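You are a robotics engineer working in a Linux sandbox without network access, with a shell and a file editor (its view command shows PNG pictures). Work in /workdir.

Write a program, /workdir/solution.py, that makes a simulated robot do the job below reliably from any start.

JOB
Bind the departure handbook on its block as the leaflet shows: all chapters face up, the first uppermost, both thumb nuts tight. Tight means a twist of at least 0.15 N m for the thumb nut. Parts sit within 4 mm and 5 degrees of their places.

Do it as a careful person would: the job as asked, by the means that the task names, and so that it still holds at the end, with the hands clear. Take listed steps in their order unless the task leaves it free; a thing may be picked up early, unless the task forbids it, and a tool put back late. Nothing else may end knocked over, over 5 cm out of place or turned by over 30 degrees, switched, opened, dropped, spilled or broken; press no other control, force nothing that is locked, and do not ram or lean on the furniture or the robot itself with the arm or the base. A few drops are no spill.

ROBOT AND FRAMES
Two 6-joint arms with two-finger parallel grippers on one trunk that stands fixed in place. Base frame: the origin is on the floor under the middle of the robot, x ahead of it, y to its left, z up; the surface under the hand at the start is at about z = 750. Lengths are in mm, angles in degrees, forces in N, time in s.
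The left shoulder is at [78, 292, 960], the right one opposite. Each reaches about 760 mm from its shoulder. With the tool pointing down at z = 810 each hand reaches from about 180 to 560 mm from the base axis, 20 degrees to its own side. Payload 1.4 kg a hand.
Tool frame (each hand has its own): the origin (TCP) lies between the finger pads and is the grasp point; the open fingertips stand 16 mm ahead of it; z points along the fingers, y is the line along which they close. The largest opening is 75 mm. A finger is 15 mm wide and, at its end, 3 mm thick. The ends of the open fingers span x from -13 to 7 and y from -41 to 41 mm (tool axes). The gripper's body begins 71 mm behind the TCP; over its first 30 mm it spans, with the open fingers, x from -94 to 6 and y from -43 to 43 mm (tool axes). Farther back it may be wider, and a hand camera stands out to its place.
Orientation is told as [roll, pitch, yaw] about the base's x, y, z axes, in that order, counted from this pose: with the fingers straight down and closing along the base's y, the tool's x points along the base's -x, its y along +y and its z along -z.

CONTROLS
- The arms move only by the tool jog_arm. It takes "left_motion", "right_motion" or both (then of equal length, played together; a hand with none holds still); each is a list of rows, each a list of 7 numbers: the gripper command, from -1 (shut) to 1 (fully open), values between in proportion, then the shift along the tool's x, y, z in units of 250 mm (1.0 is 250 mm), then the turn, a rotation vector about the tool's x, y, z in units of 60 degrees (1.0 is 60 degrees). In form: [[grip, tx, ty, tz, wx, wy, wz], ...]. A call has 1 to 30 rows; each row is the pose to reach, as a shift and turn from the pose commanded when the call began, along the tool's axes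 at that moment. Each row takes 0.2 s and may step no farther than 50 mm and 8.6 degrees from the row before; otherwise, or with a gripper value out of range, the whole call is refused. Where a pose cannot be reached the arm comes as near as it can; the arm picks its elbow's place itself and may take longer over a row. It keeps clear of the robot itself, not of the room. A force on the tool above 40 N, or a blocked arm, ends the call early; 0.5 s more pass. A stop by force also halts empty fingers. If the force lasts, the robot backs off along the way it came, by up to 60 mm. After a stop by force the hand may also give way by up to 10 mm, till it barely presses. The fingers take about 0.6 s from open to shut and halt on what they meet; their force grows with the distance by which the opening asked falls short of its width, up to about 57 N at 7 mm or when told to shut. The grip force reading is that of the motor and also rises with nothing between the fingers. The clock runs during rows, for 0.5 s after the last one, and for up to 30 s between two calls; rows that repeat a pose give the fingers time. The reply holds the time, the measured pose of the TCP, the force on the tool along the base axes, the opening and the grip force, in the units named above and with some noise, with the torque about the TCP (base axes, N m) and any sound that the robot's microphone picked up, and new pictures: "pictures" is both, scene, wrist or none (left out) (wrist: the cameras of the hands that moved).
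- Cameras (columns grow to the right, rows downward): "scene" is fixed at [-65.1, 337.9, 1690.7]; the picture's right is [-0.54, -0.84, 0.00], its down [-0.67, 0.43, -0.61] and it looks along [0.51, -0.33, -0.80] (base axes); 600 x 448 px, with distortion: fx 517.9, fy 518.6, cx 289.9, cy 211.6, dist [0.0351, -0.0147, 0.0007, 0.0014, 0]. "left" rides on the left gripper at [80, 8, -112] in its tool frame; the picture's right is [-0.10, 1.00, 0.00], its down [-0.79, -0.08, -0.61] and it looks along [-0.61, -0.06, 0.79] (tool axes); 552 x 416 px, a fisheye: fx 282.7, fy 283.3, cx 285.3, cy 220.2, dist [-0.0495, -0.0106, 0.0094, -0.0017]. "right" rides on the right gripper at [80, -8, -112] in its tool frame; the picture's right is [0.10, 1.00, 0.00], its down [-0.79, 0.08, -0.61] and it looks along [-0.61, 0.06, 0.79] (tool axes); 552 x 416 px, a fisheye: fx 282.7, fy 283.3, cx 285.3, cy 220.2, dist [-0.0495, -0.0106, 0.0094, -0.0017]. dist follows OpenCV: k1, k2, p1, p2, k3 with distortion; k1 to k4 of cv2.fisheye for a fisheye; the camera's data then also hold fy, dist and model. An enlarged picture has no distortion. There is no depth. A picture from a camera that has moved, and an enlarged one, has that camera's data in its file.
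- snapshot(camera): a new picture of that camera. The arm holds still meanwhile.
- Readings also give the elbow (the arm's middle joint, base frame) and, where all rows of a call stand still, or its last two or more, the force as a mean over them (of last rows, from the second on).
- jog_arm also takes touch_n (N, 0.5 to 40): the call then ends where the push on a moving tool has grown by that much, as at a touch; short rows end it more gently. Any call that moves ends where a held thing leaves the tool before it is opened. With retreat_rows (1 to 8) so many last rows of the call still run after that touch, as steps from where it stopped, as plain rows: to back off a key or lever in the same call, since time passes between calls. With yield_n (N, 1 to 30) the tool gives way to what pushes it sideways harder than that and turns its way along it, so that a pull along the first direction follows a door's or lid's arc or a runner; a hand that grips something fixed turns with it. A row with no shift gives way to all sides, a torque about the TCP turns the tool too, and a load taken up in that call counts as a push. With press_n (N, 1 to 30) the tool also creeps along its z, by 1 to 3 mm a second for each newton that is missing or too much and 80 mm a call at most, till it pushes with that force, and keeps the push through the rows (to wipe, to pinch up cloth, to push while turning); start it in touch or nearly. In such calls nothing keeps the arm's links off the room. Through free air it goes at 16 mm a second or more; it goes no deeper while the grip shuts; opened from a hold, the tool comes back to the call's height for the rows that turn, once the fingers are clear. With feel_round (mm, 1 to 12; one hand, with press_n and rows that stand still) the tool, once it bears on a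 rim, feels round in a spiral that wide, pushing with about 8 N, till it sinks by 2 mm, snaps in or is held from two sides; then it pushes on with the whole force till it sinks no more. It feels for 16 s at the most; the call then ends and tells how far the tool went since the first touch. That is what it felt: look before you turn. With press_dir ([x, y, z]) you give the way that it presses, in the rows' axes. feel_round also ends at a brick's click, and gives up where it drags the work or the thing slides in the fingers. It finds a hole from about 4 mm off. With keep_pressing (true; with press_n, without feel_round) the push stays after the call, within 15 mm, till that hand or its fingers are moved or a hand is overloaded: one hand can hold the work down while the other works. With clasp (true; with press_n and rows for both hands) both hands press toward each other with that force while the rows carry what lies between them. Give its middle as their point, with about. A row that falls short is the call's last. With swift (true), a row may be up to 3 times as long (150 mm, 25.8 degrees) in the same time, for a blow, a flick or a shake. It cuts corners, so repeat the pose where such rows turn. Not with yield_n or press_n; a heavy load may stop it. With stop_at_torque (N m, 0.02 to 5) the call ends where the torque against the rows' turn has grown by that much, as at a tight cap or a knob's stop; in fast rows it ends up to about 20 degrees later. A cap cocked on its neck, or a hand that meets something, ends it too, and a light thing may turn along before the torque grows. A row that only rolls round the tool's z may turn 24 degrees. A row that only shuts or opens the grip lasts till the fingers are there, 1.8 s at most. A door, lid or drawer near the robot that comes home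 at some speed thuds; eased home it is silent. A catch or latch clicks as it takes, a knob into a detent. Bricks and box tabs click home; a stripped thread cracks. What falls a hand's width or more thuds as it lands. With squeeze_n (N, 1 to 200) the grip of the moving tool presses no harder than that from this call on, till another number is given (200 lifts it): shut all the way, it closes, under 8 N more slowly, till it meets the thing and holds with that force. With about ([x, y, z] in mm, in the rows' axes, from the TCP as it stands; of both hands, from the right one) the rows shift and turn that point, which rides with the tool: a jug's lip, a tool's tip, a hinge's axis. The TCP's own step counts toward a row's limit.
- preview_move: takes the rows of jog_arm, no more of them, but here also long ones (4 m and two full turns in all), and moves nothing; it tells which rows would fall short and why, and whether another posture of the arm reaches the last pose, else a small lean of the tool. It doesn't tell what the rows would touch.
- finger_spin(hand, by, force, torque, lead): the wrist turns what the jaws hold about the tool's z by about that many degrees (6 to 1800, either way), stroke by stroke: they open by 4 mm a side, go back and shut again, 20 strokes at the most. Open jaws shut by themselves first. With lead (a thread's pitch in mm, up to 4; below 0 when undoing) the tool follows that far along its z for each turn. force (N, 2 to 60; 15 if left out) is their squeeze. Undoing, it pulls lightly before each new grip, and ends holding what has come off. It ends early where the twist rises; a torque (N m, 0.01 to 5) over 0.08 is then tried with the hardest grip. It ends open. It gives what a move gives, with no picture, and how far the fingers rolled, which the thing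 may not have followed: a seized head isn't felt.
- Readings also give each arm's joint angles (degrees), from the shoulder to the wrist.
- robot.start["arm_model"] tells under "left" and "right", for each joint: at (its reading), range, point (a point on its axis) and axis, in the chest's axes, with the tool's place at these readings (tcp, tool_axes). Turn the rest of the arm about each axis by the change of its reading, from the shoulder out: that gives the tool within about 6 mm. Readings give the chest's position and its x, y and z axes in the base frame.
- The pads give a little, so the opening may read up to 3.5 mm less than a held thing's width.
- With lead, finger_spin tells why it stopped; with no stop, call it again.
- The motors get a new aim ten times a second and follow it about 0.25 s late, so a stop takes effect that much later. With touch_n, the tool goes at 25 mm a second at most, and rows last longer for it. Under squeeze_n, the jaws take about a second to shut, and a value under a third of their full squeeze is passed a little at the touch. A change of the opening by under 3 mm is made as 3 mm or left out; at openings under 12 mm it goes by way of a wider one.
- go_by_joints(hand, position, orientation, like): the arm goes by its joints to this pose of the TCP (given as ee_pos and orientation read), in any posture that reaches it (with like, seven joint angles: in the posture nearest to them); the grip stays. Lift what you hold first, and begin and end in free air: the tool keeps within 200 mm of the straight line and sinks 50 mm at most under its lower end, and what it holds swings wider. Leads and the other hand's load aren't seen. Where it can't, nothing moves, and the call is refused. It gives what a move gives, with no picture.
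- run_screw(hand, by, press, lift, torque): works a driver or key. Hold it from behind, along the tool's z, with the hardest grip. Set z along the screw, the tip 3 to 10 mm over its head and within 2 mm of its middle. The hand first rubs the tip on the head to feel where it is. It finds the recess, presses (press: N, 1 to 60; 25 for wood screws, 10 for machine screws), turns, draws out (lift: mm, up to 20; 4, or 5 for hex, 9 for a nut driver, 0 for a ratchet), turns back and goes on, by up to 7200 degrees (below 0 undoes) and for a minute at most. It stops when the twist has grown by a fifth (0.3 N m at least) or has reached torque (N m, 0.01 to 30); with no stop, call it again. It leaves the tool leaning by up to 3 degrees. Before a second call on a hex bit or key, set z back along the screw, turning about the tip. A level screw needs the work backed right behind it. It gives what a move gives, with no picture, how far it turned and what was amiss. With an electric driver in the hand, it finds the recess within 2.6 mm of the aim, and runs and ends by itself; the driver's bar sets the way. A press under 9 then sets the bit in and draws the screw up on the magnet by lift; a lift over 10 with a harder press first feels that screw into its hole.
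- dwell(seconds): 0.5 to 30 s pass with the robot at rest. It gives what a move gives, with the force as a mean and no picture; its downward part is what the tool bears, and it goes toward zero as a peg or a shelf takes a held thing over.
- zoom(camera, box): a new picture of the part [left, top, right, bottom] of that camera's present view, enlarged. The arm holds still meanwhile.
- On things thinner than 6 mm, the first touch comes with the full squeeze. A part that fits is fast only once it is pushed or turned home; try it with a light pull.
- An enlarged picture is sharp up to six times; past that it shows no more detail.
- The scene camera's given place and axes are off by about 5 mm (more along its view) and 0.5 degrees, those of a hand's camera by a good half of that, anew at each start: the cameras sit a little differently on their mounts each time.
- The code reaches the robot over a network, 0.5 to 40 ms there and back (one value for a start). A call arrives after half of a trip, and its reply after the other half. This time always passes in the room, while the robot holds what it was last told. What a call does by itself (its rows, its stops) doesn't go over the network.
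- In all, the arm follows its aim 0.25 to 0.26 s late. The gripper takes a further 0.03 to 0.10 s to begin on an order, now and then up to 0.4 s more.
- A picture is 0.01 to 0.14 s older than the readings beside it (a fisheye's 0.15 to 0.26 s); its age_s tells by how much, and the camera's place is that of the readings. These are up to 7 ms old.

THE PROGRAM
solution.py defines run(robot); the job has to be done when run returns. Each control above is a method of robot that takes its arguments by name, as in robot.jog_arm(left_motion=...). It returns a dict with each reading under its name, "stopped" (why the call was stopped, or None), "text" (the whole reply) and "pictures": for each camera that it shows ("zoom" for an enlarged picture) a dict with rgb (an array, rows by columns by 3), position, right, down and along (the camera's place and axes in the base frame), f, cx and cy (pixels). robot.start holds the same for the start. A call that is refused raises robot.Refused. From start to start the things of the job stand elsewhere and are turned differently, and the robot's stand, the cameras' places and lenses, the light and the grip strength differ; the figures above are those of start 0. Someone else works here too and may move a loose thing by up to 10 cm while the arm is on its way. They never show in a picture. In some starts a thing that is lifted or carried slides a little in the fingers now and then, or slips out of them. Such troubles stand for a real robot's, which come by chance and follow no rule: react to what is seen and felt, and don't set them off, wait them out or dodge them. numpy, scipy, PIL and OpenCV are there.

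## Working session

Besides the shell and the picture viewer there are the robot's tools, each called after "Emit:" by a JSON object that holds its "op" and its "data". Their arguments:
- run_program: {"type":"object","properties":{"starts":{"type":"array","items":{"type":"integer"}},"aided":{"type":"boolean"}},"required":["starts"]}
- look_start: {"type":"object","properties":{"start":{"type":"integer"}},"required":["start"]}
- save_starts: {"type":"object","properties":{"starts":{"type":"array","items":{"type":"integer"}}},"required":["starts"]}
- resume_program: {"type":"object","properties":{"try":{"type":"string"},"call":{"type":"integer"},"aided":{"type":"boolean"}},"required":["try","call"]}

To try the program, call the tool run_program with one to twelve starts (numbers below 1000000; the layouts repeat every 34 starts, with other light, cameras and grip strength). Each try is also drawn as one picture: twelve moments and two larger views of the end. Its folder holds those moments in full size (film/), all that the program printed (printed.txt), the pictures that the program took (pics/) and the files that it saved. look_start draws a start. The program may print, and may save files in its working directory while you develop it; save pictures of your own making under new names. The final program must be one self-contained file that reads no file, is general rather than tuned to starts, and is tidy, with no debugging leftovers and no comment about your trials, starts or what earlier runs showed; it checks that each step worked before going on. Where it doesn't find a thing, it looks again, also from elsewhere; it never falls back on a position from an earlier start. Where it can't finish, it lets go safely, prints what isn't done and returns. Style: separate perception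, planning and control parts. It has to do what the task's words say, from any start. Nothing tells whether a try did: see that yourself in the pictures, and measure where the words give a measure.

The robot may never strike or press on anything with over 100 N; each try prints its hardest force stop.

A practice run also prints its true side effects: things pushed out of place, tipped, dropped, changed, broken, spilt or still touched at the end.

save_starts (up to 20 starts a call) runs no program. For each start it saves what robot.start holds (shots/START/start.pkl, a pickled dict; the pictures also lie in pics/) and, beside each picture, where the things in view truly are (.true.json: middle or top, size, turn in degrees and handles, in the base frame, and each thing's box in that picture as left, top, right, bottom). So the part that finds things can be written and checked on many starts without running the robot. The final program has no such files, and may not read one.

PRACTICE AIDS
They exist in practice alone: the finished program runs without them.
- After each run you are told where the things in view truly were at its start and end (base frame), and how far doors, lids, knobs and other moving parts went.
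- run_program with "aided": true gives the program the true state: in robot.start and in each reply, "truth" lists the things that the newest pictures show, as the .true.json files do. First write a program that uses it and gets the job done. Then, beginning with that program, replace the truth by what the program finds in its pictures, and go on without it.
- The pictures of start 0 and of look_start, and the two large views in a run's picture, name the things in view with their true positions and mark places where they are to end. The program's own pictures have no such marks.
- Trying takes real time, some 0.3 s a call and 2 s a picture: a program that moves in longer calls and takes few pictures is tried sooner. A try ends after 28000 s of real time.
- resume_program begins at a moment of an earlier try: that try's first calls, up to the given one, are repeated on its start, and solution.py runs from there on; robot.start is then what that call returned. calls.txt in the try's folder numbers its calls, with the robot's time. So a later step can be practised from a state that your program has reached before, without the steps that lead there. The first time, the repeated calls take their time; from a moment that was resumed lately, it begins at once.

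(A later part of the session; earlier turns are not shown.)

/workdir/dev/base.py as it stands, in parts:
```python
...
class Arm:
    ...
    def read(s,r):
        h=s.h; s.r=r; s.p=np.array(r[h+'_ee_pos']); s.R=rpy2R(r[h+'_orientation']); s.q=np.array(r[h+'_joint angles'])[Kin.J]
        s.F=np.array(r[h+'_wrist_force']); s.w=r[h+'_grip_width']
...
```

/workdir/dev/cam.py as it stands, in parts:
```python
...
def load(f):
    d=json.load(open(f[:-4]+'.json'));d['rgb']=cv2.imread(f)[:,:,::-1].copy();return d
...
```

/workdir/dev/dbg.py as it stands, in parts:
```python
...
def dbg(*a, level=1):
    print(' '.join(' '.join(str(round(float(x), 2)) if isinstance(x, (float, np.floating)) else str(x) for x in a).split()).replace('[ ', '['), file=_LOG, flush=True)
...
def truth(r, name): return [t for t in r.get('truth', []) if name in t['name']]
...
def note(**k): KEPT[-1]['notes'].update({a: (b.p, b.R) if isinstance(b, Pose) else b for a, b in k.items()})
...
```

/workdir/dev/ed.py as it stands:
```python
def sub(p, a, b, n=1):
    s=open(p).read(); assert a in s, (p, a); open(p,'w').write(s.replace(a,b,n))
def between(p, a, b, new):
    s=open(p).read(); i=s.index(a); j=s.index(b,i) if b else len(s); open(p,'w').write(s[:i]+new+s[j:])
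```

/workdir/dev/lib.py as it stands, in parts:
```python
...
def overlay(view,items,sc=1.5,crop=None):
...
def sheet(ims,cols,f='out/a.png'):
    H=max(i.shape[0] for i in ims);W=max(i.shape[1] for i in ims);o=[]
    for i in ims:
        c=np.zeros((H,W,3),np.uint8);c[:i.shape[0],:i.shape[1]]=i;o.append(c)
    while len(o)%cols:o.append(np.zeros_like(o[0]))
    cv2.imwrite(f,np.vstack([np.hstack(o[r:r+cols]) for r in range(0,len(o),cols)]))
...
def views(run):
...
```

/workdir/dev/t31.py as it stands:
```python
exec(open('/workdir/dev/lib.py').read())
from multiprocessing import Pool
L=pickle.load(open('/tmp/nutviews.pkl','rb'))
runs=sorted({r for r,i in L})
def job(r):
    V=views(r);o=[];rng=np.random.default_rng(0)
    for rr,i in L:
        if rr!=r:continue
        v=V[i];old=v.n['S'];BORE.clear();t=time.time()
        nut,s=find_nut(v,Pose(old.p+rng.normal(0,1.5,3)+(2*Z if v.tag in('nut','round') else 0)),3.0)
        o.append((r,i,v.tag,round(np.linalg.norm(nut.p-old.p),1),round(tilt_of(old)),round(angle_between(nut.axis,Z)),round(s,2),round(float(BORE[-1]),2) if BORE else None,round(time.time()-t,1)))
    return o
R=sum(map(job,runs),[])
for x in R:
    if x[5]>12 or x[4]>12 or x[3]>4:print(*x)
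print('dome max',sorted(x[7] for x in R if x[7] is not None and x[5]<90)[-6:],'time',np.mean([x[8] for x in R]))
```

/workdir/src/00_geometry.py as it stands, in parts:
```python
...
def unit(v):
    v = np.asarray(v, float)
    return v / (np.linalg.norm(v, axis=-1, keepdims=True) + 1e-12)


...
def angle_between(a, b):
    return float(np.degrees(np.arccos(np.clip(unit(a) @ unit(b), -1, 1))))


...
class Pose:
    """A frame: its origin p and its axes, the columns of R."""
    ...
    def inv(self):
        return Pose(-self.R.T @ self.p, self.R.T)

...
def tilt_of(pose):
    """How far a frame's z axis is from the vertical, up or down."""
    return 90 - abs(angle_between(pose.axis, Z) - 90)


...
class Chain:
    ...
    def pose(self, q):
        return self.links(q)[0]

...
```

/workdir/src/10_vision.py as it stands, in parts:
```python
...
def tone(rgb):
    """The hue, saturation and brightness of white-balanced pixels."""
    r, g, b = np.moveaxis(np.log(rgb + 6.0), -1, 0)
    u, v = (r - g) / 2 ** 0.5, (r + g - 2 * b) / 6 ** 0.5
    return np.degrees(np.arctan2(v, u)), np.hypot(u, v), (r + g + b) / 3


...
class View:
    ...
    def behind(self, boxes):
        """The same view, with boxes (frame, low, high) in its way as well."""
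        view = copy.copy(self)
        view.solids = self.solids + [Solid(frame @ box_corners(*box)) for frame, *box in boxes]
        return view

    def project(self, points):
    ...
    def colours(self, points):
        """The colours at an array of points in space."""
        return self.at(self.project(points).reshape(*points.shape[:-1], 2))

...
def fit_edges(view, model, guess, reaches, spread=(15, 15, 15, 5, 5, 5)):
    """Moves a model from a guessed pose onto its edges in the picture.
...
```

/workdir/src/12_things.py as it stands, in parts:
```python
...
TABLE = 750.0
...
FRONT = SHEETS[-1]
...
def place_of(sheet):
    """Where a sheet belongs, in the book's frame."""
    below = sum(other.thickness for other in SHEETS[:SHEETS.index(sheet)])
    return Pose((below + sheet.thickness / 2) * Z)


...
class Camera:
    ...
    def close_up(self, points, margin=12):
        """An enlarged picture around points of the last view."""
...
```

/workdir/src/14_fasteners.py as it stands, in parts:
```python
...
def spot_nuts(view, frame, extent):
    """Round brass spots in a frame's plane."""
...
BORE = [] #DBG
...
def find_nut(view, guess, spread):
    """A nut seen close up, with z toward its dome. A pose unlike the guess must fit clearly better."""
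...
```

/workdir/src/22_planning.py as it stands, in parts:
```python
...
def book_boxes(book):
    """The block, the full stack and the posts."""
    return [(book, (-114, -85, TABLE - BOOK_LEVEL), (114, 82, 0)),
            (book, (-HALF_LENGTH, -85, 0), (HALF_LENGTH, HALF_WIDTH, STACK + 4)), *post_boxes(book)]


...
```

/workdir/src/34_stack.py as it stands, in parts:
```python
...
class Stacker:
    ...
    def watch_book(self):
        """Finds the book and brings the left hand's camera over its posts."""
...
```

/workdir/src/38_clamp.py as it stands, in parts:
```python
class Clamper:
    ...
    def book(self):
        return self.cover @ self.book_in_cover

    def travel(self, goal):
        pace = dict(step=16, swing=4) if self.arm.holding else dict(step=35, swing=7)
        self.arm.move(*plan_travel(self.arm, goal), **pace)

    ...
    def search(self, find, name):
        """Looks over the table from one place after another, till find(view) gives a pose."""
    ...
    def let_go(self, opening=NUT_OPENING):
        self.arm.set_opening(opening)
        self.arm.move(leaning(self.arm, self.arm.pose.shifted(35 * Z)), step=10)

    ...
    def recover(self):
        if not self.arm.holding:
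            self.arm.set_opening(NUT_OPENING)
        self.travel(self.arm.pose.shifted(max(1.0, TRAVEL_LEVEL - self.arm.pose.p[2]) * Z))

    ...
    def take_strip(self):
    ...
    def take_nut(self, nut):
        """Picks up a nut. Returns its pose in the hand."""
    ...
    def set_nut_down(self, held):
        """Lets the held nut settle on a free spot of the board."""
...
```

```bash
cd /workdir && cat > /tmp/p.py <<'E'
exec(open('dev/ed.py').read())
between('src/14_fasteners.py','    inner, outer, beyond = ','\n\ndef find_nut','''    bore, *around = (tone(view.colours(face @ (middles + radius * ring)))[2]
                     for radius in (1.8, 3.7, 5.5, 7, 8.5))
    BORE.append(np.median(around[0] - bore - np.ptp(around, axis=0), axis=1).max()) #DBG
    return np.median(around[0] - bore - np.ptp(around, axis=0), axis=1).max() > 0.15
''')
E
python3 /tmp/p.py; sed -i 's/if x\[5\]>12 or x\[4\]>12 or x\[3\]>4/if x[5]>45/' dev/t31.py; OMP_NUM_THREADS=1 timeout 550 python3 dev/t31.py
cat > dev/flip.py <<'E'
# turns a nut onto its side and over (by pretending it is the other way up), then rights it
def HOOK(robot, S, C, steps):
    global shows_bore
    arm=C.arm;real=shows_bore
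    S.watch_book();C.cover=S.book@place_of(FRONT)
    def nuts(): return [(t['centre'],t['tilt']) for t in truth(robot.snapshot(camera='left'),'nut')]
    try:
        C.take_strip();C.travel((C.book@Pose([0,0,8])@C.strip_grasp));C.let_go()
    except Trouble as t: dbg('TROUBLE',t);C.recover()
    last=[None]
    def once():
        try:
            view=C.search(lambda v:v,'x')
            sp=spot_nuts(view.behind(book_boxes(C.book)),Pose([*(view.pose.p[:2]+(50,0)),TABLE+11]),(170,200))
            s=sp[0] if last[0] is None else min(sp,key=lambda s:np.linalg.norm(s.p-last[0]))
            nut,sup=find_nut(C.eye.close_up(s.p,40),s,4.0);note(S=nut);dbg('loose',nut.p,angle_between(nut.axis,Z),BORE[-1:],sup)
            h=C.take_nut(nut);C.set_nut_down(h);last[0]=arm.pose.p-45*Z
        except Trouble as t: dbg('TROUBLE',t);C.recover()
        n=nuts();dbg('RESULT',n);return max([t for c,t in n]+[0])
    for target in (170,80):
        shows_bore=lambda *a: not real(*a)
        dbg('=== spoil')
        for k in range(5):
            if once()>target:break
        shows_bore=real
        dbg('=== right')
        for k in range(5):
            if once()<50:break
    return []
E
./build.sh dev/flip.py
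```

```text
030_start69 143 arrive 0.3 2 178 0.91 0.24 0.0
032_start13 15 round 2.4 2 179 0.9 2.04 0.7
032_start13 17 nut 0.2 2 179 0.93 1.12 0.0
032_start17 23 round 3.5 31 179 0.95 1.34 0.2
032_start17 19 round 3.5 30 179 0.95 1.34 0.0
032_start17 15 round 0.9 1 179 0.97 1.24 0.0
032_start17 25 nut 0.2 2 179 0.65 0.99 0.7
032_start17 17 nut 4.4 30 179 0.83 1.13 0.7
032_start17 21 nut 4.4 56 150 0.7 0.79 0.7
035_start60 169 round 2.1 50 50 0.61 None 0.8
dome max [0.02, 0.02, 0.03, 0.04, 0.04, 0.05] time 0.32123893805309733
2043 solution.py
```

Emit:
{"op": "run_program", "data": {"starts": [12,13,17,21,8,25], "aided": true}}

```text
start 12: the program ran to its end; ended at 510 s after 229 calls; force stops 0; side effects: none; picture: runs/036_start12/film.png
truly, at the start (base frame, mm): daily life chapter middle [423.0, -239.0, 835.0], turned 138.0 degrees; enrolment chapter middle [410.0, -120.0, 835.0], turned 127.0 degrees; insurance chapter middle [429.0, -299.0, 835.0], turned 113.0 degrees; bank chapter middle [416.0, -180.0, 835.0], turned 96.0 degrees; housing chapter middle [406.0, -90.0, 835.0], turned 80.0 degrees; flight chapter middle [426.0, -269.0, 835.0], turned 66.0 degrees; visa chapter middle [413.0, -150.0, 835.0], turned 55.0 degrees; front cover middle [420.0, -210.0, 830.0], turned 96.0 degrees; clamping strip middle [445.0, 393.0, 772.0], turned -100.0 degrees; thumb nut middle [379.0, 465.0, 765.0], turned 90.0 degrees; thumb nut middle [468.0, 467.0, 765.0], turned -50.0 degrees; back cover middle [408.0, 219.0, 835.0], turned -90.0 degrees; binding block middle [408.0, 220.0, 782.0], turned -90.0 degrees; chapter sorter middle [418.0, -195.0, 778.0], turned -84.0 degrees; fastener board middle [449.0, 417.0, 760.0], turned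 -100.0 degrees
truly, at the end (base frame, mm): daily life chapter middle [423.0, -239.0, 835.0], turned 138.0 degrees; enrolment chapter middle [410.0, -120.0, 835.0], turned 127.0 degrees; insurance chapter middle [429.0, -299.0, 835.0], turned 113.0 degrees; bank chapter middle [416.0, -180.0, 835.0], turned 96.0 degrees; housing chapter middle [406.0, -90.0, 835.0], turned 80.0 degrees; flight chapter middle [426.0, -269.0, 835.0], turned 66.0 degrees; visa chapter middle [413.0, -150.0, 835.0], turned 55.0 degrees; front cover middle [420.0, -210.0, 830.0], turned 96.0 degrees; clamping strip middle [409.0, 223.0, 815.0], turned -90.0 degrees; thumb nut middle [379.0, 465.0, 765.0], turned 90.0 degrees; thumb nut middle [475.0, 427.0, 765.0], turned 86.0 degrees; back cover middle [408.0, 219.0, 835.0], turned -90.0 degrees; binding block middle [408.0, 220.0, 782.0], turned -90.0 degrees; chapter sorter middle [418.0, -195.0, 778.0], turned -84.0 degrees; fastener board middle [450.0, 417.0, 760.0], turned -100.0 degrees
The handbook is bound.

start 13: the program ran to its end; ended at 462 s after 211 calls; force stops 0; side effects: none; picture: runs/036_start13/film.png
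truly, at the start (base frame, mm): daily life chapter middle [470.0, -342.0, 835.0], turned 126.0 degrees; enrolment chapter middle [483.0, -223.0, 835.0], turned 115.0 degrees; insurance chapter middle [464.0, -402.0, 835.0], turned 100.0 degrees; bank chapter middle [477.0, -283.0, 835.0], turned 84.0 degrees; housing chapter middle [486.0, -193.0, 835.0], turned 67.0 degrees; flight chapter middle [467.0, -372.0, 835.0], turned 53.0 degrees; visa chapter middle [480.0, -253.0, 835.0], turned 42.0 degrees; front cover middle [474.0, -313.0, 830.0], turned 84.0 degrees; clamping strip middle [514.0, 277.0, 772.0], turned -90.0 degrees; thumb nut middle [551.0, 323.0, 765.0], turned -21.0 degrees; thumb nut middle [518.0, 378.0, 757.0], turned -151.0 degrees; back cover middle [458.0, 119.0, 835.0], turned -90.0 degrees; binding block middle [458.0, 120.0, 782.0], turned -90.0 degrees; chapter sorter middle [475.0, -298.0, 778.0], turned -96.0 degrees; fastener board middle [515.0, 302.0, 760.0], turned -90.0 degrees
truly, at the end (base frame, mm): daily life chapter middle [470.0, -342.0, 835.0], turned 126.0 degrees; enrolment chapter middle [483.0, -223.0, 835.0], turned 115.0 degrees; insurance chapter middle [464.0, -402.0, 835.0], turned 100.0 degrees; bank chapter middle [477.0, -283.0, 835.0], turned 84.0 degrees; housing chapter middle [486.0, -193.0, 835.0], turned 67.0 degrees; flight chapter middle [467.0, -372.0, 835.0], turned 53.0 degrees; visa chapter middle [480.0, -253.0, 835.0], turned 42.0 degrees; front cover middle [474.0, -313.0, 830.0], turned 84.0 degrees; clamping strip middle [461.0, 123.0, 815.0], turned -90.0 degrees; thumb nut middle [551.0, 323.0, 765.0], turned -21.0 degrees; thumb nut middle [451.0, 325.0, 765.0], turned -102.0 degrees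; back cover middle [458.0, 119.0, 835.0], turned -90.0 degrees; binding block middle [458.0, 120.0, 782.0], turned -90.0 degrees; chapter sorter middle [475.0, -298.0, 778.0], turned -96.0 degrees; fastener board middle [515.0, 302.0, 760.0], turned -90.0 degrees
The handbook is bound.

start 17: the program crashed; ended at 102 s after 52 calls; force stops 0; side effects: book nut is still touched; picture: runs/036_start17/film.png
truly, at the start (base frame, mm): daily life chapter middle [457.0, -198.0, 835.0], turned 137.0 degrees; enrolment chapter middle [446.0, -78.0, 835.0], turned 126.0 degrees; insurance chapter middle [463.0, -258.0, 835.0], turned 112.0 degrees; bank chapter middle [452.0, -138.0, 835.0], turned 96.0 degrees; housing chapter middle [443.0, -49.0, 835.0], turned 79.0 degrees; flight chapter middle [460.0, -228.0, 835.0], turned 65.0 degrees; visa chapter middle [449.0, -108.0, 835.0], turned 54.0 degrees; front cover middle [455.0, -168.0, 830.0], turned 96.0 degrees; clamping strip middle [394.0, 450.0, 772.0], turned -81.0 degrees; thumb nut middle [327.0, 517.0, 765.0], turned 141.0 degrees; thumb nut middle [410.0, 391.0, 757.0], turned 56.0 degrees; back cover middle [408.0, 269.0, 835.0], turned -90.0 degrees; binding block middle [408.0, 270.0, 782.0], turned -90.0 degrees; fastener board middle [390.0, 475.0, 760.0], turned -81.0 degrees; chapter sorter middle [453.0, -154.0, 778.0], turned -84.0 degrees; leaflet middle [707.0, 264.0, 883.0], turned -93.0 degrees
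truly, at the end (base frame, mm): daily life chapter middle [457.0, -198.0, 835.0], turned 137.0 degrees; enrolment chapter middle [446.0, -78.0, 835.0], turned 126.0 degrees; insurance chapter middle [463.0, -258.0, 835.0], turned 112.0 degrees; bank chapter middle [452.0, -138.0, 835.0], turned 96.0 degrees; housing chapter middle [443.0, -49.0, 835.0], turned 79.0 degrees; flight chapter middle [460.0, -228.0, 835.0], turned 65.0 degrees; visa chapter middle [449.0, -108.0, 835.0], turned 54.0 degrees; front cover middle [455.0, -168.0, 830.0], turned 96.0 degrees; clamping strip middle [397.0, 272.0, 815.0], turned -90.0 degrees; thumb nut middle [327.0, 517.0, 765.0], turned 141.0 degrees; thumb nut middle [375.0, 486.0, 765.0], turned -172.0 degrees; fastener board middle [390.0, 475.0, 760.0], turned -81.0 degrees; binding block middle [408.0, 270.0, 782.0], turned -90.0 degrees; back cover middle [408.0, 268.0, 835.0], turned -90.0 degrees; leaflet middle [707.0, 264.0, 883.0], turned -93.0 degrees; chapter sorter middle [453.0, -154.0, 778.0], turned -84.0 degrees
ine 2031, in once
    h=C.take_nut(nut);C.set_nut_down(h);last[0]=arm.pose.p-45*Z
                      ~~~~~~~~~~~~~~^^^
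  File "solution.py", line 1826, in set_nut_down
    self.travel(tool.shifted(20 * Z))
    ~~~~~~~~~~~^^^^^^^^^^^^^^^^^^^^^^
  File "solution.py", line 1600, in travel
    self.arm.move(*plan_travel(self.arm, goal), **pace)
                   ~~~~~~~~~~~^^^^^^^^^^^^^^^^
  File "solution.py", line 975, in plan_travel
    return column(arm.pose)[1:] + column(goal)[::-1]
           ~~~~~~^^^^^^^^^^
  File "solution.py", line 970, in column
    return [leaning(arm, pose.shifted(z * Z)) for z in np.linspace(0, rise, int(rise / 40) + 2)]
            ~~~~~~~^^^^^^^^^^^^^^^^^^^^^^^^^^
  File "solution.py", line 962, in leaning
    raise Trouble(f"the {arm.hand} arm does not reach {pose.p.round()}")
<run_path>.Trouble: the left arm does not reach [368. 499. 778.]

During handling of the above exception, another exception occurred:

Traceback (most recent call last):
  File "solution.py", line 2012, in run
    try: PRE(robot); _run(robot)
                     ~~~~^^^^^^^
  File "solution.py", line 1982, in run
    steps = HOOK(robot, stacker, clamper, steps) #DBG
  File "solution.py", line 2038, in HOOK
    if once()>target:break
       ~~~~^^
  File "solution.py", line 2032, in once
    except Trouble as t: dbg('TROUBLE',t);C.recover()
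                                          ~~~~~~~~~^^
  File "solution.py", line 1696, in recover
    self.travel(self.arm.pose.shifted(max(1.0, TRAVEL_LEVEL - self.arm.pose.p[2]) * Z))
    ~~~~~~~~~~~^^^^^^^^^^^^^^^^^^^^^^^^^^^^^^^^^^^^^^^^^^^^^^^^^^^^^^^^^^^^^^^^^^^^^^^^
  File "solution.py", line 1600, in travel
    self.arm.move(*plan_travel(self.arm, goal), **pace)
                   ~~~~~~~~~~~^^^^^^^^^^^^^^^^
  File "solution.py", line 975, in plan_travel
    return column(arm.pose)[1:] + column(goal)[::-1]
           ~~~~~~^^^^^^^^^^
  File "solution.py", line 970, in column
    return [leaning(arm, pose.shifted(z * Z)) for z in np.linspace(0, rise, int(rise / 40) + 2)]
            ~~~~~~~^^^^^^^^^^^^^^^^^^^^^^^^^^
  File "solution.py", line 962, in leaning
    raise Trouble(f"the {arm.hand} arm does not reach {pose.p.round()}")
<run_path>.Trouble: the left arm does not reach [368. 499. 778.]

start 21: the program ran to its end; ended at 469 s after 210 calls; force stops 0; side effects: none; picture: runs/036_start21/film.png
truly, at the start (base frame, mm): daily life chapter middle [482.0, -243.0, 835.0], turned 125.0 degrees; enrolment chapter middle [496.0, -124.0, 835.0], turned 114.0 degrees; insurance chapter middle [475.0, -302.0, 835.0], turned 100.0 degrees; bank chapter middle [489.0, -183.0, 835.0], turned 83.0 degrees; housing chapter middle [499.0, -94.0, 835.0], turned 67.0 degrees; flight chapter middle [478.0, -273.0, 835.0], turned 53.0 degrees; visa chapter middle [492.0, -153.0, 835.0], turned 42.0 degrees; front cover middle [485.0, -213.0, 830.0], turned 83.0 degrees; clamping strip middle [548.0, 373.0, 772.0], turned -89.0 degrees; thumb nut middle [448.0, 426.0, 765.0], turned -140.0 degrees; thumb nut middle [620.0, 468.0, 757.0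], turned -60.0 degrees; fastener board middle [548.0, 398.0, 760.0], turned -89.0 degrees; back cover middle [508.0, 219.0, 835.0], turned -90.0 degrees; chapter sorter middle [487.0, -198.0, 778.0], turned -97.0 degrees; binding block middle [508.0, 220.0, 782.0], turned -90.0 degrees
truly, at the end (base frame, mm): daily life chapter middle [482.0, -243.0, 835.0], turned 125.0 degrees; enrolment chapter middle [496.0, -124.0, 835.0], turned 114.0 degrees; insurance chapter middle [475.0, -302.0, 835.0], turned 100.0 degrees; bank chapter middle [489.0, -183.0, 835.0], turned 83.0 degrees; housing chapter middle [499.0, -94.0, 835.0], turned 67.0 degrees; flight chapter middle [478.0, -273.0, 835.0], turned 53.0 degrees; visa chapter middle [492.0, -153.0, 835.0], turned 42.0 degrees; front cover middle [485.0, -213.0, 830.0], turned 83.0 degrees; clamping strip middle [492.0, 219.0, 815.0], turned -91.0 degrees; thumb nut middle [559.0, 422.0, 765.0], turned 67.0 degrees; thumb nut middle [620.0, 468.0, 757.0], turned -60.0 degrees; back cover middle [508.0, 218.0, 835.0], turned -90.0 degrees; binding block middle [508.0, 220.0, 782.0], turned -90.0 degrees; chapter sorter middle [487.0, -198.0, 778.0], turned -97.0 degrees; fastener board middle [548.0, 398.0, 760.0], turned -89.0 degrees
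The handbook is bound.

start 8: the program ran to its end; ended at 362 s after 178 calls; force stops 0; side effects: none; picture: runs/036_start8/film.png
truly, at the start (base frame, mm): daily life chapter middle [442.0, -396.0, 835.0], turned 124.0 degrees; enrolment chapter middle [458.0, -277.0, 835.0], turned 113.0 degrees; insurance chapter middle [434.0, -455.0, 835.0], turned 99.0 degrees; bank chapter middle [450.0, -336.0, 835.0], turned 82.0 degrees; housing chapter middle [462.0, -247.0, 835.0], turned 66.0 degrees; flight chapter middle [438.0, -425.0, 835.0], turned 51.0 degrees; visa chapter middle [454.0, -306.0, 835.0], turned 40.0 degrees; front cover middle [446.0, -366.0, 830.0], turned 82.0 degrees; clamping strip middle [442.0, 200.0, 772.0], turned -91.0 degrees; thumb nut middle [508.0, 329.0, 757.0], turned 68.0 degrees; thumb nut middle [398.0, 266.0, 765.0], turned 72.0 degrees; fastener board middle [443.0, 225.0, 760.0], turned -91.0 degrees; back cover middle [458.0, 69.0, 835.0], turned -90.0 degrees; binding block middle [458.0, 70.0, 782.0], turned -90.0 degrees; chapter sorter middle [448.0, -351.0, 778.0], turned -98.0 degrees
truly, at the end (base frame, mm): daily life chapter middle [442.0, -396.0, 835.0], turned 124.0 degrees; enrolment chapter middle [458.0, -277.0, 835.0], turned 113.0 degrees; insurance chapter middle [434.0, -455.0, 835.0], turned 99.0 degrees; bank chapter middle [450.0, -336.0, 835.0], turned 82.0 degrees; housing chapter middle [462.0, -247.0, 835.0], turned 66.0 degrees; flight chapter middle [438.0, -425.0, 835.0], turned 51.0 degrees; visa chapter middle [454.0, -306.0, 835.0], turned 40.0 degrees; front cover middle [446.0, -366.0, 830.0], turned 82.0 degrees; clamping strip middle [463.0, 71.0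, 815.0], turned -91.0 degrees; thumb nut middle [508.0, 329.0, 757.0], turned 68.0 degrees; thumb nut middle [455.0, 245.0, 765.0], turned -124.0 degrees; back cover middle [458.0, 68.0, 835.0], turned -90.0 degrees; chapter sorter middle [448.0, -351.0, 778.0], turned -98.0 degrees; binding block middle [458.0, 70.0, 782.0], turned -90.0 degrees; fastener board middle [443.0, 224.0, 760.0], turned -91.0 degrees
The handbook is bound.

start 25: the program ran to its end; ended at 402 s after 202 calls; force stops 0; side effects: none; picture: runs/036_start25/film.png
truly, at the start (base frame, mm): daily life chapter middle [463.0, -336.0, 835.0], turned 146.0 degrees; enrolment chapter middle [434.0, -219.0, 835.0], turned 135.0 degrees; insurance chapter middle [478.0, -394.0, 835.0], turned 121.0 degrees; bank chapter middle [448.0, -278.0, 835.0], turned 104.0 degrees; housing chapter middle [426.0, -190.0, 835.0], turned 88.0 degrees; flight chapter middle [471.0, -365.0, 835.0], turned 74.0 degrees; visa chapter middle [441.0, -249.0, 835.0], turned 63.0 degrees; front cover middle [456.0, -307.0, 830.0], turned 104.0 degrees; clamping strip middle [444.0, 295.0, 772.0], turned -100.0 degrees; thumb nut middle [483.0, 364.0, 765.0], turned -169.0 degrees; thumb nut middle [572.0, 362.0, 757.0], turned -114.0 degrees; back cover middle [458.0, 119.0, 835.0], turned -90.0 degrees; binding block middle [458.0, 120.0, 782.0], turned -90.0 degrees; chapter sorter middle [452.0, -293.0, 778.0], turned -76.0 degrees; fastener board middle [449.0, 320.0, 760.0], turned -100.0 degrees
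truly, at the end (base frame, mm): daily life chapter middle [463.0, -336.0, 835.0], turned 146.0 degrees; enrolment chapter middle [434.0, -219.0, 835.0], turned 135.0 degrees; insurance chapter middle [478.0, -394.0, 835.0], turned 121.0 degrees; bank chapter middle [448.0, -278.0, 835.0], turned 104.0 degrees; housing chapter middle [426.0, -190.0, 835.0], turned 88.0 degrees; flight chapter middle [471.0, -365.0, 835.0], turned 74.0 degrees; visa chapter middle [441.0, -249.0, 835.0], turned 63.0 degrees; front cover middle [456.0, -307.0, 830.0], turned 104.0 degrees; clamping strip middle [453.0, 126.0, 815.0], turned -92.0 degrees; thumb nut middle [389.0, 339.0, 770.0], turned -131.0 degrees; thumb nut middle [572.0, 362.0, 757.0], turned -114.0 degrees; back cover middle [458.0, 118.0, 835.0], turned -90.0 degrees; binding block middle [458.0, 120.0, 782.0], turned -90.0 degrees; chapter sorter middle [452.0, -293.0, 778.0], turned -76.0 degrees; fastener board middle [449.0, 320.0, 760.0], turned -100.0 degrees
The handbook is bound.
```

```bash
cd /workdir; cat > dev/flipsum.sh <<'E'
for d in /workdir/runs/$1*; do echo "# $(basename $d)"; python3 - $d/log.txt <<'P'
import sys,re
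o=''
for l in open(sys.argv[1]):
    n=re.findall(r'-?\d+\.?\d*',re.sub(r'float\d\d','',l))
    r=lambda i:str(round(float(n[i])))
    if l.startswith('==='):print(l.strip())
    elif l.startswith('loose'):o+=f'L{r(3)}/{n[-1]} '
    elif l.startswith('nut'):o+=f'[y{r(5)} p{r(6)}: {r(3)}/{n[4]} b{n[7][:4] if "bore []" not in l else "-"}] '
    elif l.startswith('shut'):o+='w'+n[0]+' '
    elif l.startswith('setdown'):o+=f'down y{r(3)} p{r(4)} t{r(5)} F{r(8)} '
    elif l.startswith(('TROUBLE','REPLY')):o+=l.strip()[:60]+' '
    elif l.startswith('RESULT'):print(o,'=>',n[3::4]);o=''
print(o)
P
done
E
bash dev/flipsum.sh 036
```

```text
# 036_start12
=== spoil
w16.8 L179/0.99 [y50 p42: 177/0.59 b-0.0] w23.1 down y121 p33 t107 F3  => ['0', '86']
L97/0.63 [y120 p0: 92/0.67 b1.56] w23.5 down y79 p33 t59 F2  => ['0', '180']
=== right
L179/0.96 [y41 p42: 179/0.95 b2.96] w21.9 down y123 p0 t139 F6  => ['0', '180']
L180/0.69 [y-31 p41: 179/0.89 b2.20] w23.5 down y50 p0 t138 F3  => ['0', '180']
L179/0.86 [y39 p42: 180/0.88 b2.91] w23.6 down y85 p0 t138 F6  => ['0', '180']
L180/0.91 [y26 p42: 179/0.93 b3.08] w23.6 down y51 p0 t138 F4  => ['0', '180']
L179/0.91 [y40 p42: 179/0.91 b3.00] w22.1 down y86 p0 t139 F5  => ['0', '180']
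=== spoil
L0/0.9 [y51 p0: 0/0.96 b0.55] w22.4 down y51 p0 t1 F4  => ['0', '180']
=== right
L180/0.92 [y39 p41: 179/0.9 b2.95] w21.9 down y85 p0 t138 F4  => ['0', '180']
L179/0.87 [y26 p42: 179/0.68 b3.13] w23.0 down y51 p0 t139 F3  => ['0', '180']
L179/0.91 [y29 p41: 180/0.89 b3.04] w23.6 down y86 p0 t138 F5  => ['0', '180']
L180/0.88 [y26 p42: 179/0.89 b3.09] w21.9 down y51 p0 t139 F4  => ['0', '180']
L179/0.92 [y29 p41: 179/0.88 b3.01] w23.6 down y86 p0 t138 F4  => ['0', '180']

# 036_start13
=== spoil
w17.0 L178/0.94 [y-85 p41: 176/0.77 b-0.1] w23.4 down y61 p0 t134 F4  => ['0', '0']
L178/0.88 [y31 p42: 178/0.71 b-0.0] w23.7 down y52 p0 t139 F4  => ['0', '0']
L154/0.96 [y2 p1: 178/0.94 b-0.0] [y-82 p41: 180/0.73 b-0.1] w23.3 down y61 p0 t138 F4  => ['0', '0']
L178/0.9 [y30 p41: 179/0.72 b-0.0] w23.8 down y61 p0 t139 F3  => ['0', '0']
L179/0.92 [y-54 p41: 179/0.59 b-0.0] w23.1 down y61 p0 t138 F3  => ['0', '0']
=== right
L2/0.94 [y48 p0: 2/0.9 b-0.3] w23.8 down y67 p0 t2 F4  => ['0', '0']
=== spoil
L179/0.85 TROUBLE the thumb nut is not where it was seen  => ['0', '0']
L179/0.88 TROUBLE the thumb nut is not where it was seen  => ['0', '0']
L152/0.94 [y2 p1: 178/0.94 b-0.0] [y-92 p41: 180/0.8 b-0.1] w23.5 down y61 p0 t138 F5  => ['0', '0']
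L178/0.9 [y30 p41: 177/0.61 b-0.0] w23.7 down y61 p0 t136 F3  => ['0', '0']
L167/0.93 [y-16 p41: 179/0.72 b-0.3] w23.7 down y61 p0 t139 F4  => ['0', '0']
=== right
L2/0.85 [y48 p0: 2/0.95 b-0.3] w23.9 down y73 p0 t2 F2  => ['0', '0']

# 036_start17
=== spoil
w16.8 L179/0.93 [y-71 p41: 154/0.68 b-0.1] [y-80 p43: 176/0.73 b-0.1] [y-80 p42: 179/0.71 b-0.0] w23.8 down y52 p0 t139 F3  => ['0', '0']
L178/0.98 [y-64 p41: 176/0.74 b-0.0] w23.1 TROUBLE the left arm does not reach [368. 499. 778.] 
# 036_start21
=== spoil
w16.9 L172/0.91 [y47 p42: 179/0.71 b-0.0] w23.0 down y53 p0 t137 F4  => ['0', '0']
L179/0.96 [y23 p42: 176/0.56 b-0.0] w23.0 down y109 p0 t134 F3  => ['0', '0']
L179/0.88 [y21 p42: 178/0.66 b-0.0] w23.0 down y44 p0 t140 F2  => ['0', '0']
L179/0.9 [y23 p42: 177/0.56 b-0.0] w23.4 down y109 p0 t140 F4  => ['0', '0']
L178/0.9 [y21 p42: 177/0.57 b-0.0] w23.8 down y53 p0 t140 F3  => ['0', '0']
=== right
L1/0.87 [y48 p1: 1/0.95 b-0.3] w23.4 down y105 p0 t1 F4  => ['0', '0']
=== spoil
L178/0.9 [y32 p42: 178/0.63 b-0.1] w23.8 down y53 p0 t140 F3  => ['0', '0']
L179/0.9 [y23 p42: 178/0.7 b-0.0] w23.4 down y90 p0 t140 F1  => ['0', '0']
L179/0.91 [y21 p42: 178/0.66 b-0.0] w23.8 down y53 p0 t141 F4  => ['0', '0']
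L179/0.88 [y32 p41: 179/0.68 b-0.0] w23.4 down y90 p0 t139 F3  => ['0', '0']
L179/0.94 [y22 p43: 176/0.63 b-0.1] w23.4 down y53 p0 t134 F4  => ['0', '0']
=== right
L1/0.93 [y48 p0: 1/0.96 b-0.3] w23.4 down y88 p0 t1 F5  => ['0', '0']

# 036_start25
=== spoil
w16.8 L177/0.88 [y46 p41: 176/0.73 b-0.0] w23.6 down y47 p0 t140 F3  => ['0', '0']
L175/0.88 TROUBLE the thumb nut is not where it was seen  => ['0', '0']
L170/0.88 [y44 p32: 176/1.0 b-0.0] w23.6 down y45 p42 t109 F10  => ['86', '0']
L96/0.62 [y44 p1: 96/0.59 b-0.0] w23.8 down y56 p42 t54 F6  => ['180', '0']
=== right
L178/0.92 TROUBLE the thumb nut is not where it was seen  => ['180', '0']
L171/0.88 [y-89 p41: 179/0.87 b2.10] TROUBLE the left arm does not reach [385. 355. 793.]  => ['180', '0']
L177/0.92 TROUBLE the thumb nut is not where it was seen  => ['180', '0']
L173/0.89 [y-89 p41: 179/0.87 b2.02] TROUBLE the left arm does not reach [385. 354. 792.]  => ['180', '0']
L172/0.96 [y-89 p41: 179/0.88 b2.13] TROUBLE the left arm does not reach [385. 355. 793.]  => ['180', '0']
=== spoil
L8/0.94 [y51 p0: 2/0.86 b0.85] w23.0 down y52 p0 t3 F3  => ['180', '0']
=== right
L177/0.92 [y44 p41: 176/0.93 b2.79] w22.0 down y47 p0 t139 F3  => ['180', '0']
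L176/0.91 TROUBLE the thumb nut is not where it was seen  => ['180', '0']
L169/0.96 [y44 p31: 172/0.98 b0.99] w22.0 down y45 p42 t99 F12  => ['86', '0']
L77/0.6 [y54 p0: 89/0.65 b1.74] w23.8 down y56 p42 t47 F12  => ['33', '0']

# 036_start8
=== spoil
w16.9 L174/0.98 [y12 p42: 177/0.62 b-0.1] w23.3 down y50 p0 t136 F3  => ['0', '0']
L177/0.95 [y19 p41: 174/0.72 b-0.1] w23.8 down y48 p0 t142 F4  => ['0', '0']
L171/0.93 [y16 p42: 175/0.71 b-0.2] w23.8 down y50 p0 t141 F4  => ['0', '0']
L177/0.97 [y19 p42: 175/0.76 b-0.1] w23.1 down y48 p0 t140 F4  => ['0', '0']
L172/0.93 [y17 p41: 175/0.72 b-0.1] w23.1 down y50 p0 t141 F4  => ['0', '0']
=== right
L3/0.98 [y47 p0: 4/0.91 b-0.2] w23.3 down y59 p0 t4 F4  => ['0', '0']
=== spoil
L173/0.93 [y-106 p42: 176/0.73 b-0.1] TROUBLE the left arm does not reach [390. 253. 794.]  => ['0', '0']
L174/0.93 [y-106 p41: 177/0.67 b-0.1] TROUBLE the left arm does not reach [389. 252. 792.]  => ['0', '0']
L172/0.95 [y-106 p41: 176/0.74 b-0.1] TROUBLE the left arm does not reach [390. 253. 794.]  => ['0', '0']
L174/0.93 [y-105 p42: 177/0.71 b-0.1] TROUBLE the left arm does not reach [390. 253. 794.]  => ['0', '0']
L174/0.93 [y-106 p41: 177/0.67 b-0.1] TROUBLE the left arm does not reach [390. 252. 794.]  => ['0', '0']
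=== right
L6/0.93 [y69 p0: 3/0.9 b-0.0] w23.8 down y50 p0 t4 F3  => ['0', '0']
```

```bash
cd /workdir && cat > dev/t32.py <<'E'
exec(open('/workdir/dev/lib.py').read())
ims=[]
def add(v):
    c=v.project(v.n['S'].p)[0];R=np.linalg.norm(v.project(v.n['S'].p+20*v.pose.R[:,0])[0]-c);sc=140/R
    ims.append(overlay(v,[(nut_model,v.n['S'])],sc,(v.n['S'].p,(280,280))))
for r in ('036_start12','036_start25'):
    for v in views(r):
        if v.model is None and 'S' in v.n and tilt_of(v.n['S'])>60:add(v)
for r in ('036_start21','036_start8'):
    for v in [v for v in views(r) if v.tag=='nut' and 'S' in v.n][:2]:add(v)
sheet(ims,5)
E
python3 dev/t32.py
```

```text
(no output)
```

View /workdir/out/a.png

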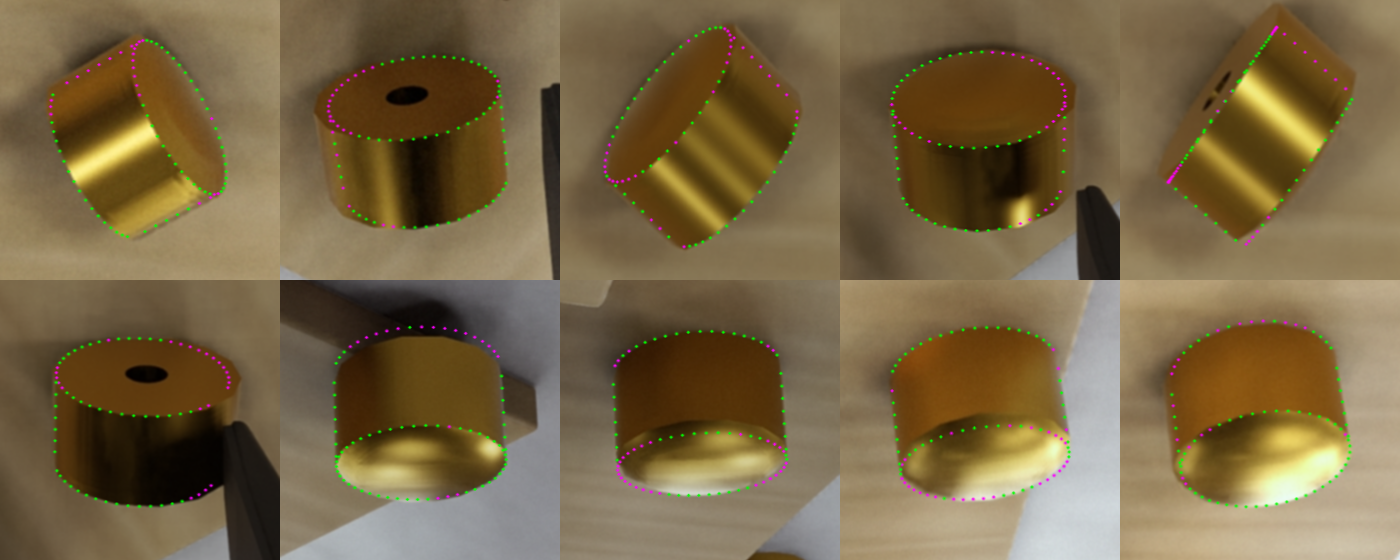

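```bash
cd /workdir && cat > dev/t33.py <<'E'
exec(open('/workdir/dev/lib.py').read())
L=pickle.load(open('/tmp/nutviews.pkl','rb'));G=collections.defaultdict(list)
for r in ('036_start12','036_start25','036_start21','036_start8'):
    for v in views(r):
        if v.model is None and 'S' in v.n and v.tag in('nut','round'):
            e=abs(unit(v.n['S'].inv@v.pose.p)[2])
            if e<0.6 and len(G['side'])<30:G['side'].append(v)
for r in ('035_start39','035_start83','035_start99','035_start64','035_start53'):
    V=views(r)
    for rr,i in L:
        if rr==r:
            d=np.linalg.norm(V[i].n['S'].p-V[i].pose.p)
            G['held' if d<155 else V[i].tag].append(V[i])
print({k:len(x) for k,x in G.items()})
for NUT_RADIUS,NUT_HEIGHT in ((12,14),(12.35,14),(12.35,13.3),(12.35,12.6),(12.35,12),(12.35,11.4),(12,12.3)):
    o=[]
    for k,vs in G.items():
        F=[fit_edges(v,nut_model,v.n['S'],(24,14,8,5,5),(8,8,8,15,15,1)) for v in vs]
        dd=[(f[0].p-v.n['S'].p)@unit(v.n['S'].p-v.pose.p) for f,v in zip(F,vs)]
        o.append(f"{k} s{np.mean([f[1] for f in F]):.3f} dd{np.median(dd):.1f}±{np.std(dd):.1f} t{np.median([tilt_of(f[0]) for f in F]):.1f}")
    print(NUT_RADIUS,NUT_HEIGHT,' | '.join(o))
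E
OMP_NUM_THREADS=1 python3 dev/t33.py; grep -h "^held" runs/035*/log.txt | grep -v "\] \[" | sed 's/[][]//g' | awk '{print $2,$3,$4}' | python3 -c "
import numpy as np,sys
a=np.loadtxt(sys.stdin);print('held',a.mean(0),a.std(0))"; grep -h "^seated" runs/035*/log.txt | sed 's/[][]//g' | awk '$NF>0.6{print $2,$3,$4}' | python3 -c "
import numpy as np,sys
a=np.loadtxt(sys.stdin);print('seated',a.mean(0),a.std(0))"; grep -h "^DOWN" runs/035*/log.txt | cut -c1-60 | tr '\n' ';' | sed 's/DOWN//g;s/\[0. 0. 0.\]//g'
```

```text
{'side': 30, 'arrive': 10, 'held': 10, 'nut': 12, 'round': 10}
12 14 side s0.745 dd0.0±2.8 t1.3 | arrive s0.897 dd-0.6±0.3 t1.8 | held s0.813 dd0.1±0.2 t2.7 | nut s0.917 dd0.3±0.7 t2.4 | round s0.911 dd-0.2±1.2 t2.1
12.35 14 side s0.747 dd2.8±3.2 t1.0 | arrive s0.929 dd3.8±0.3 t1.3 | held s0.868 dd3.6±0.2 t2.2 | nut s0.919 dd4.7±1.0 t1.9 | round s0.927 dd7.9±1.5 t2.1
12.35 13.3 side s0.905 dd4.0±5.4 t0.9 | arrive s0.947 dd2.8±0.4 t0.5 | held s0.869 dd2.0±0.3 t1.4 | nut s0.957 dd3.7±0.9 t1.3 | round s0.939 dd6.7±2.0 t1.4
12.35 12.6 side s0.831 dd0.8±5.2 t0.8 | arrive s0.941 dd1.5±0.3 t0.5 | held s0.892 dd0.2±0.2 t1.0 | nut s0.931 dd2.4±0.7 t1.1 | round s0.928 dd4.7±2.4 t1.7
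12.35 12 side s0.686 dd0.5±5.9 t3.3 | arrive s0.899 dd0.5±0.4 t1.1 | held s0.798 dd-1.6±0.3 t1.6 | nut s0.903 dd1.3±1.6 t1.6 | round s0.881 dd3.4±1.9 t2.4
12.35 11.4 side s0.683 dd0.2±5.1 t4.5 | arrive s0.800 dd-0.3±0.5 t1.5 | held s0.707 dd-3.3±0.5 t2.5 | nut s0.852 dd0.0±2.0 t2.4 | round s0.864 dd3.3±1.6 t2.7
12 12.3 side s0.857 dd-3.5±5.3 t0.8 | arrive s0.935 dd-3.3±0.3 t0.4 | held s0.872 dd-3.8±0.2 t1.0 | nut s0.935 dd-2.5±0.7 t1.1 | round s0.940 dd-3.8±2.5 t1.6
held [-1.95380952  0.15142857 12.73333333] [1.60311149 0.23672942 1.32660445]
seated [ 0.18095238 -1.16666667  1.54285714] [0.28388302 0.37458972 0.27528587]
  [-1.66 -0.09 -7.23] [-7.9 0.9 -0.4];  [0.03 -0.48 -6.05] [-2.7 0.7 4.7];  [1.05 0.18 -6.25] [-5.2 1. 3.5];  [-1.37 -0.57 -5.98] [-2.7 0.6 2.1];  [-0.13 -1.49 -5.63] [-6. 0.5 4.2];  [0.44 0.16 -6.1 ] [-6.2 -0.6 3.6];  [-1.47 -0.31 -8.67] [-4.1 -0.3 1.5];  [-0.55 -0.82 -5.46] [-6.3 -1.4 4.2];  [0.24 -0.22 -5.76] [-7.1 -1.7 3.6];  [-1.41 0.02 -9.46] [-3.9 1.6 1.7];  [0.05 0.46 -6. ] [-4.6 1.2 5.9];  [0.11 0.34 -5.74] [-6.6 2.2 3.8];  [-1.28 -0.5 -5.46] [-0.6 0.1 2.7];  [-0.45 -0.83 -5.93] [-9.2 -0.1 4.7];  [-1.13 0.16 -7.64] [-4.5 0.3 0.3];  [-0.33 -1.12 -6.28] [-8.8 -1.7 4.6];  [0.21 -0.1 -5.35] [-12. -2.1 2.1];  [-1.43 -0.29 -8.38] [-5.7 3. 0.2];  [-0.15 -0.66 -6.81] [-5.6 2. 3.4];  [-0.04 -0.48 -5.71] [-10.3 2.6 3.8];  [-0.8 -0.35 -7.88] [-6.4 3.5 0.2];  [-0.57 -0.11 -6.63] [-8.1 3.9 3.9];  [0.18 -0.31 -5.05] [-6.2 2.3 4.5];  [-1.41 -0.22 -7.14] [-1.4 0.2 3.1];  [-0.64 0.18 -5.64] [-6.8 -1.9 4.7];  [-0.07 0.11 -6.41] [-9.1 -2.2 3.2];  [-1.57 -0.24 -7.54] [-4.9 0.5 0.9];  [0.13 -1.31 -6.3 ] [-7.7 0.8 3.5];  [0.13 0.8 -5.5 ] [-9.7 -0.5 2.7];  [1.16 0.34 2.88] [-3.6 0.6 4.9];  [1.02 -0.13 2.44] [-12. 0.7 3. ]; [-1.2 0. 0. ] [-1.99 -0.57 -7.5 ] [-5.6 0. 0.6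];  [-0.4 -1.93 -5.13] [-8.4 0.2 5. ];  [0.24 -0.79 -5.82] [-16.5 -0.9 1.7];
```

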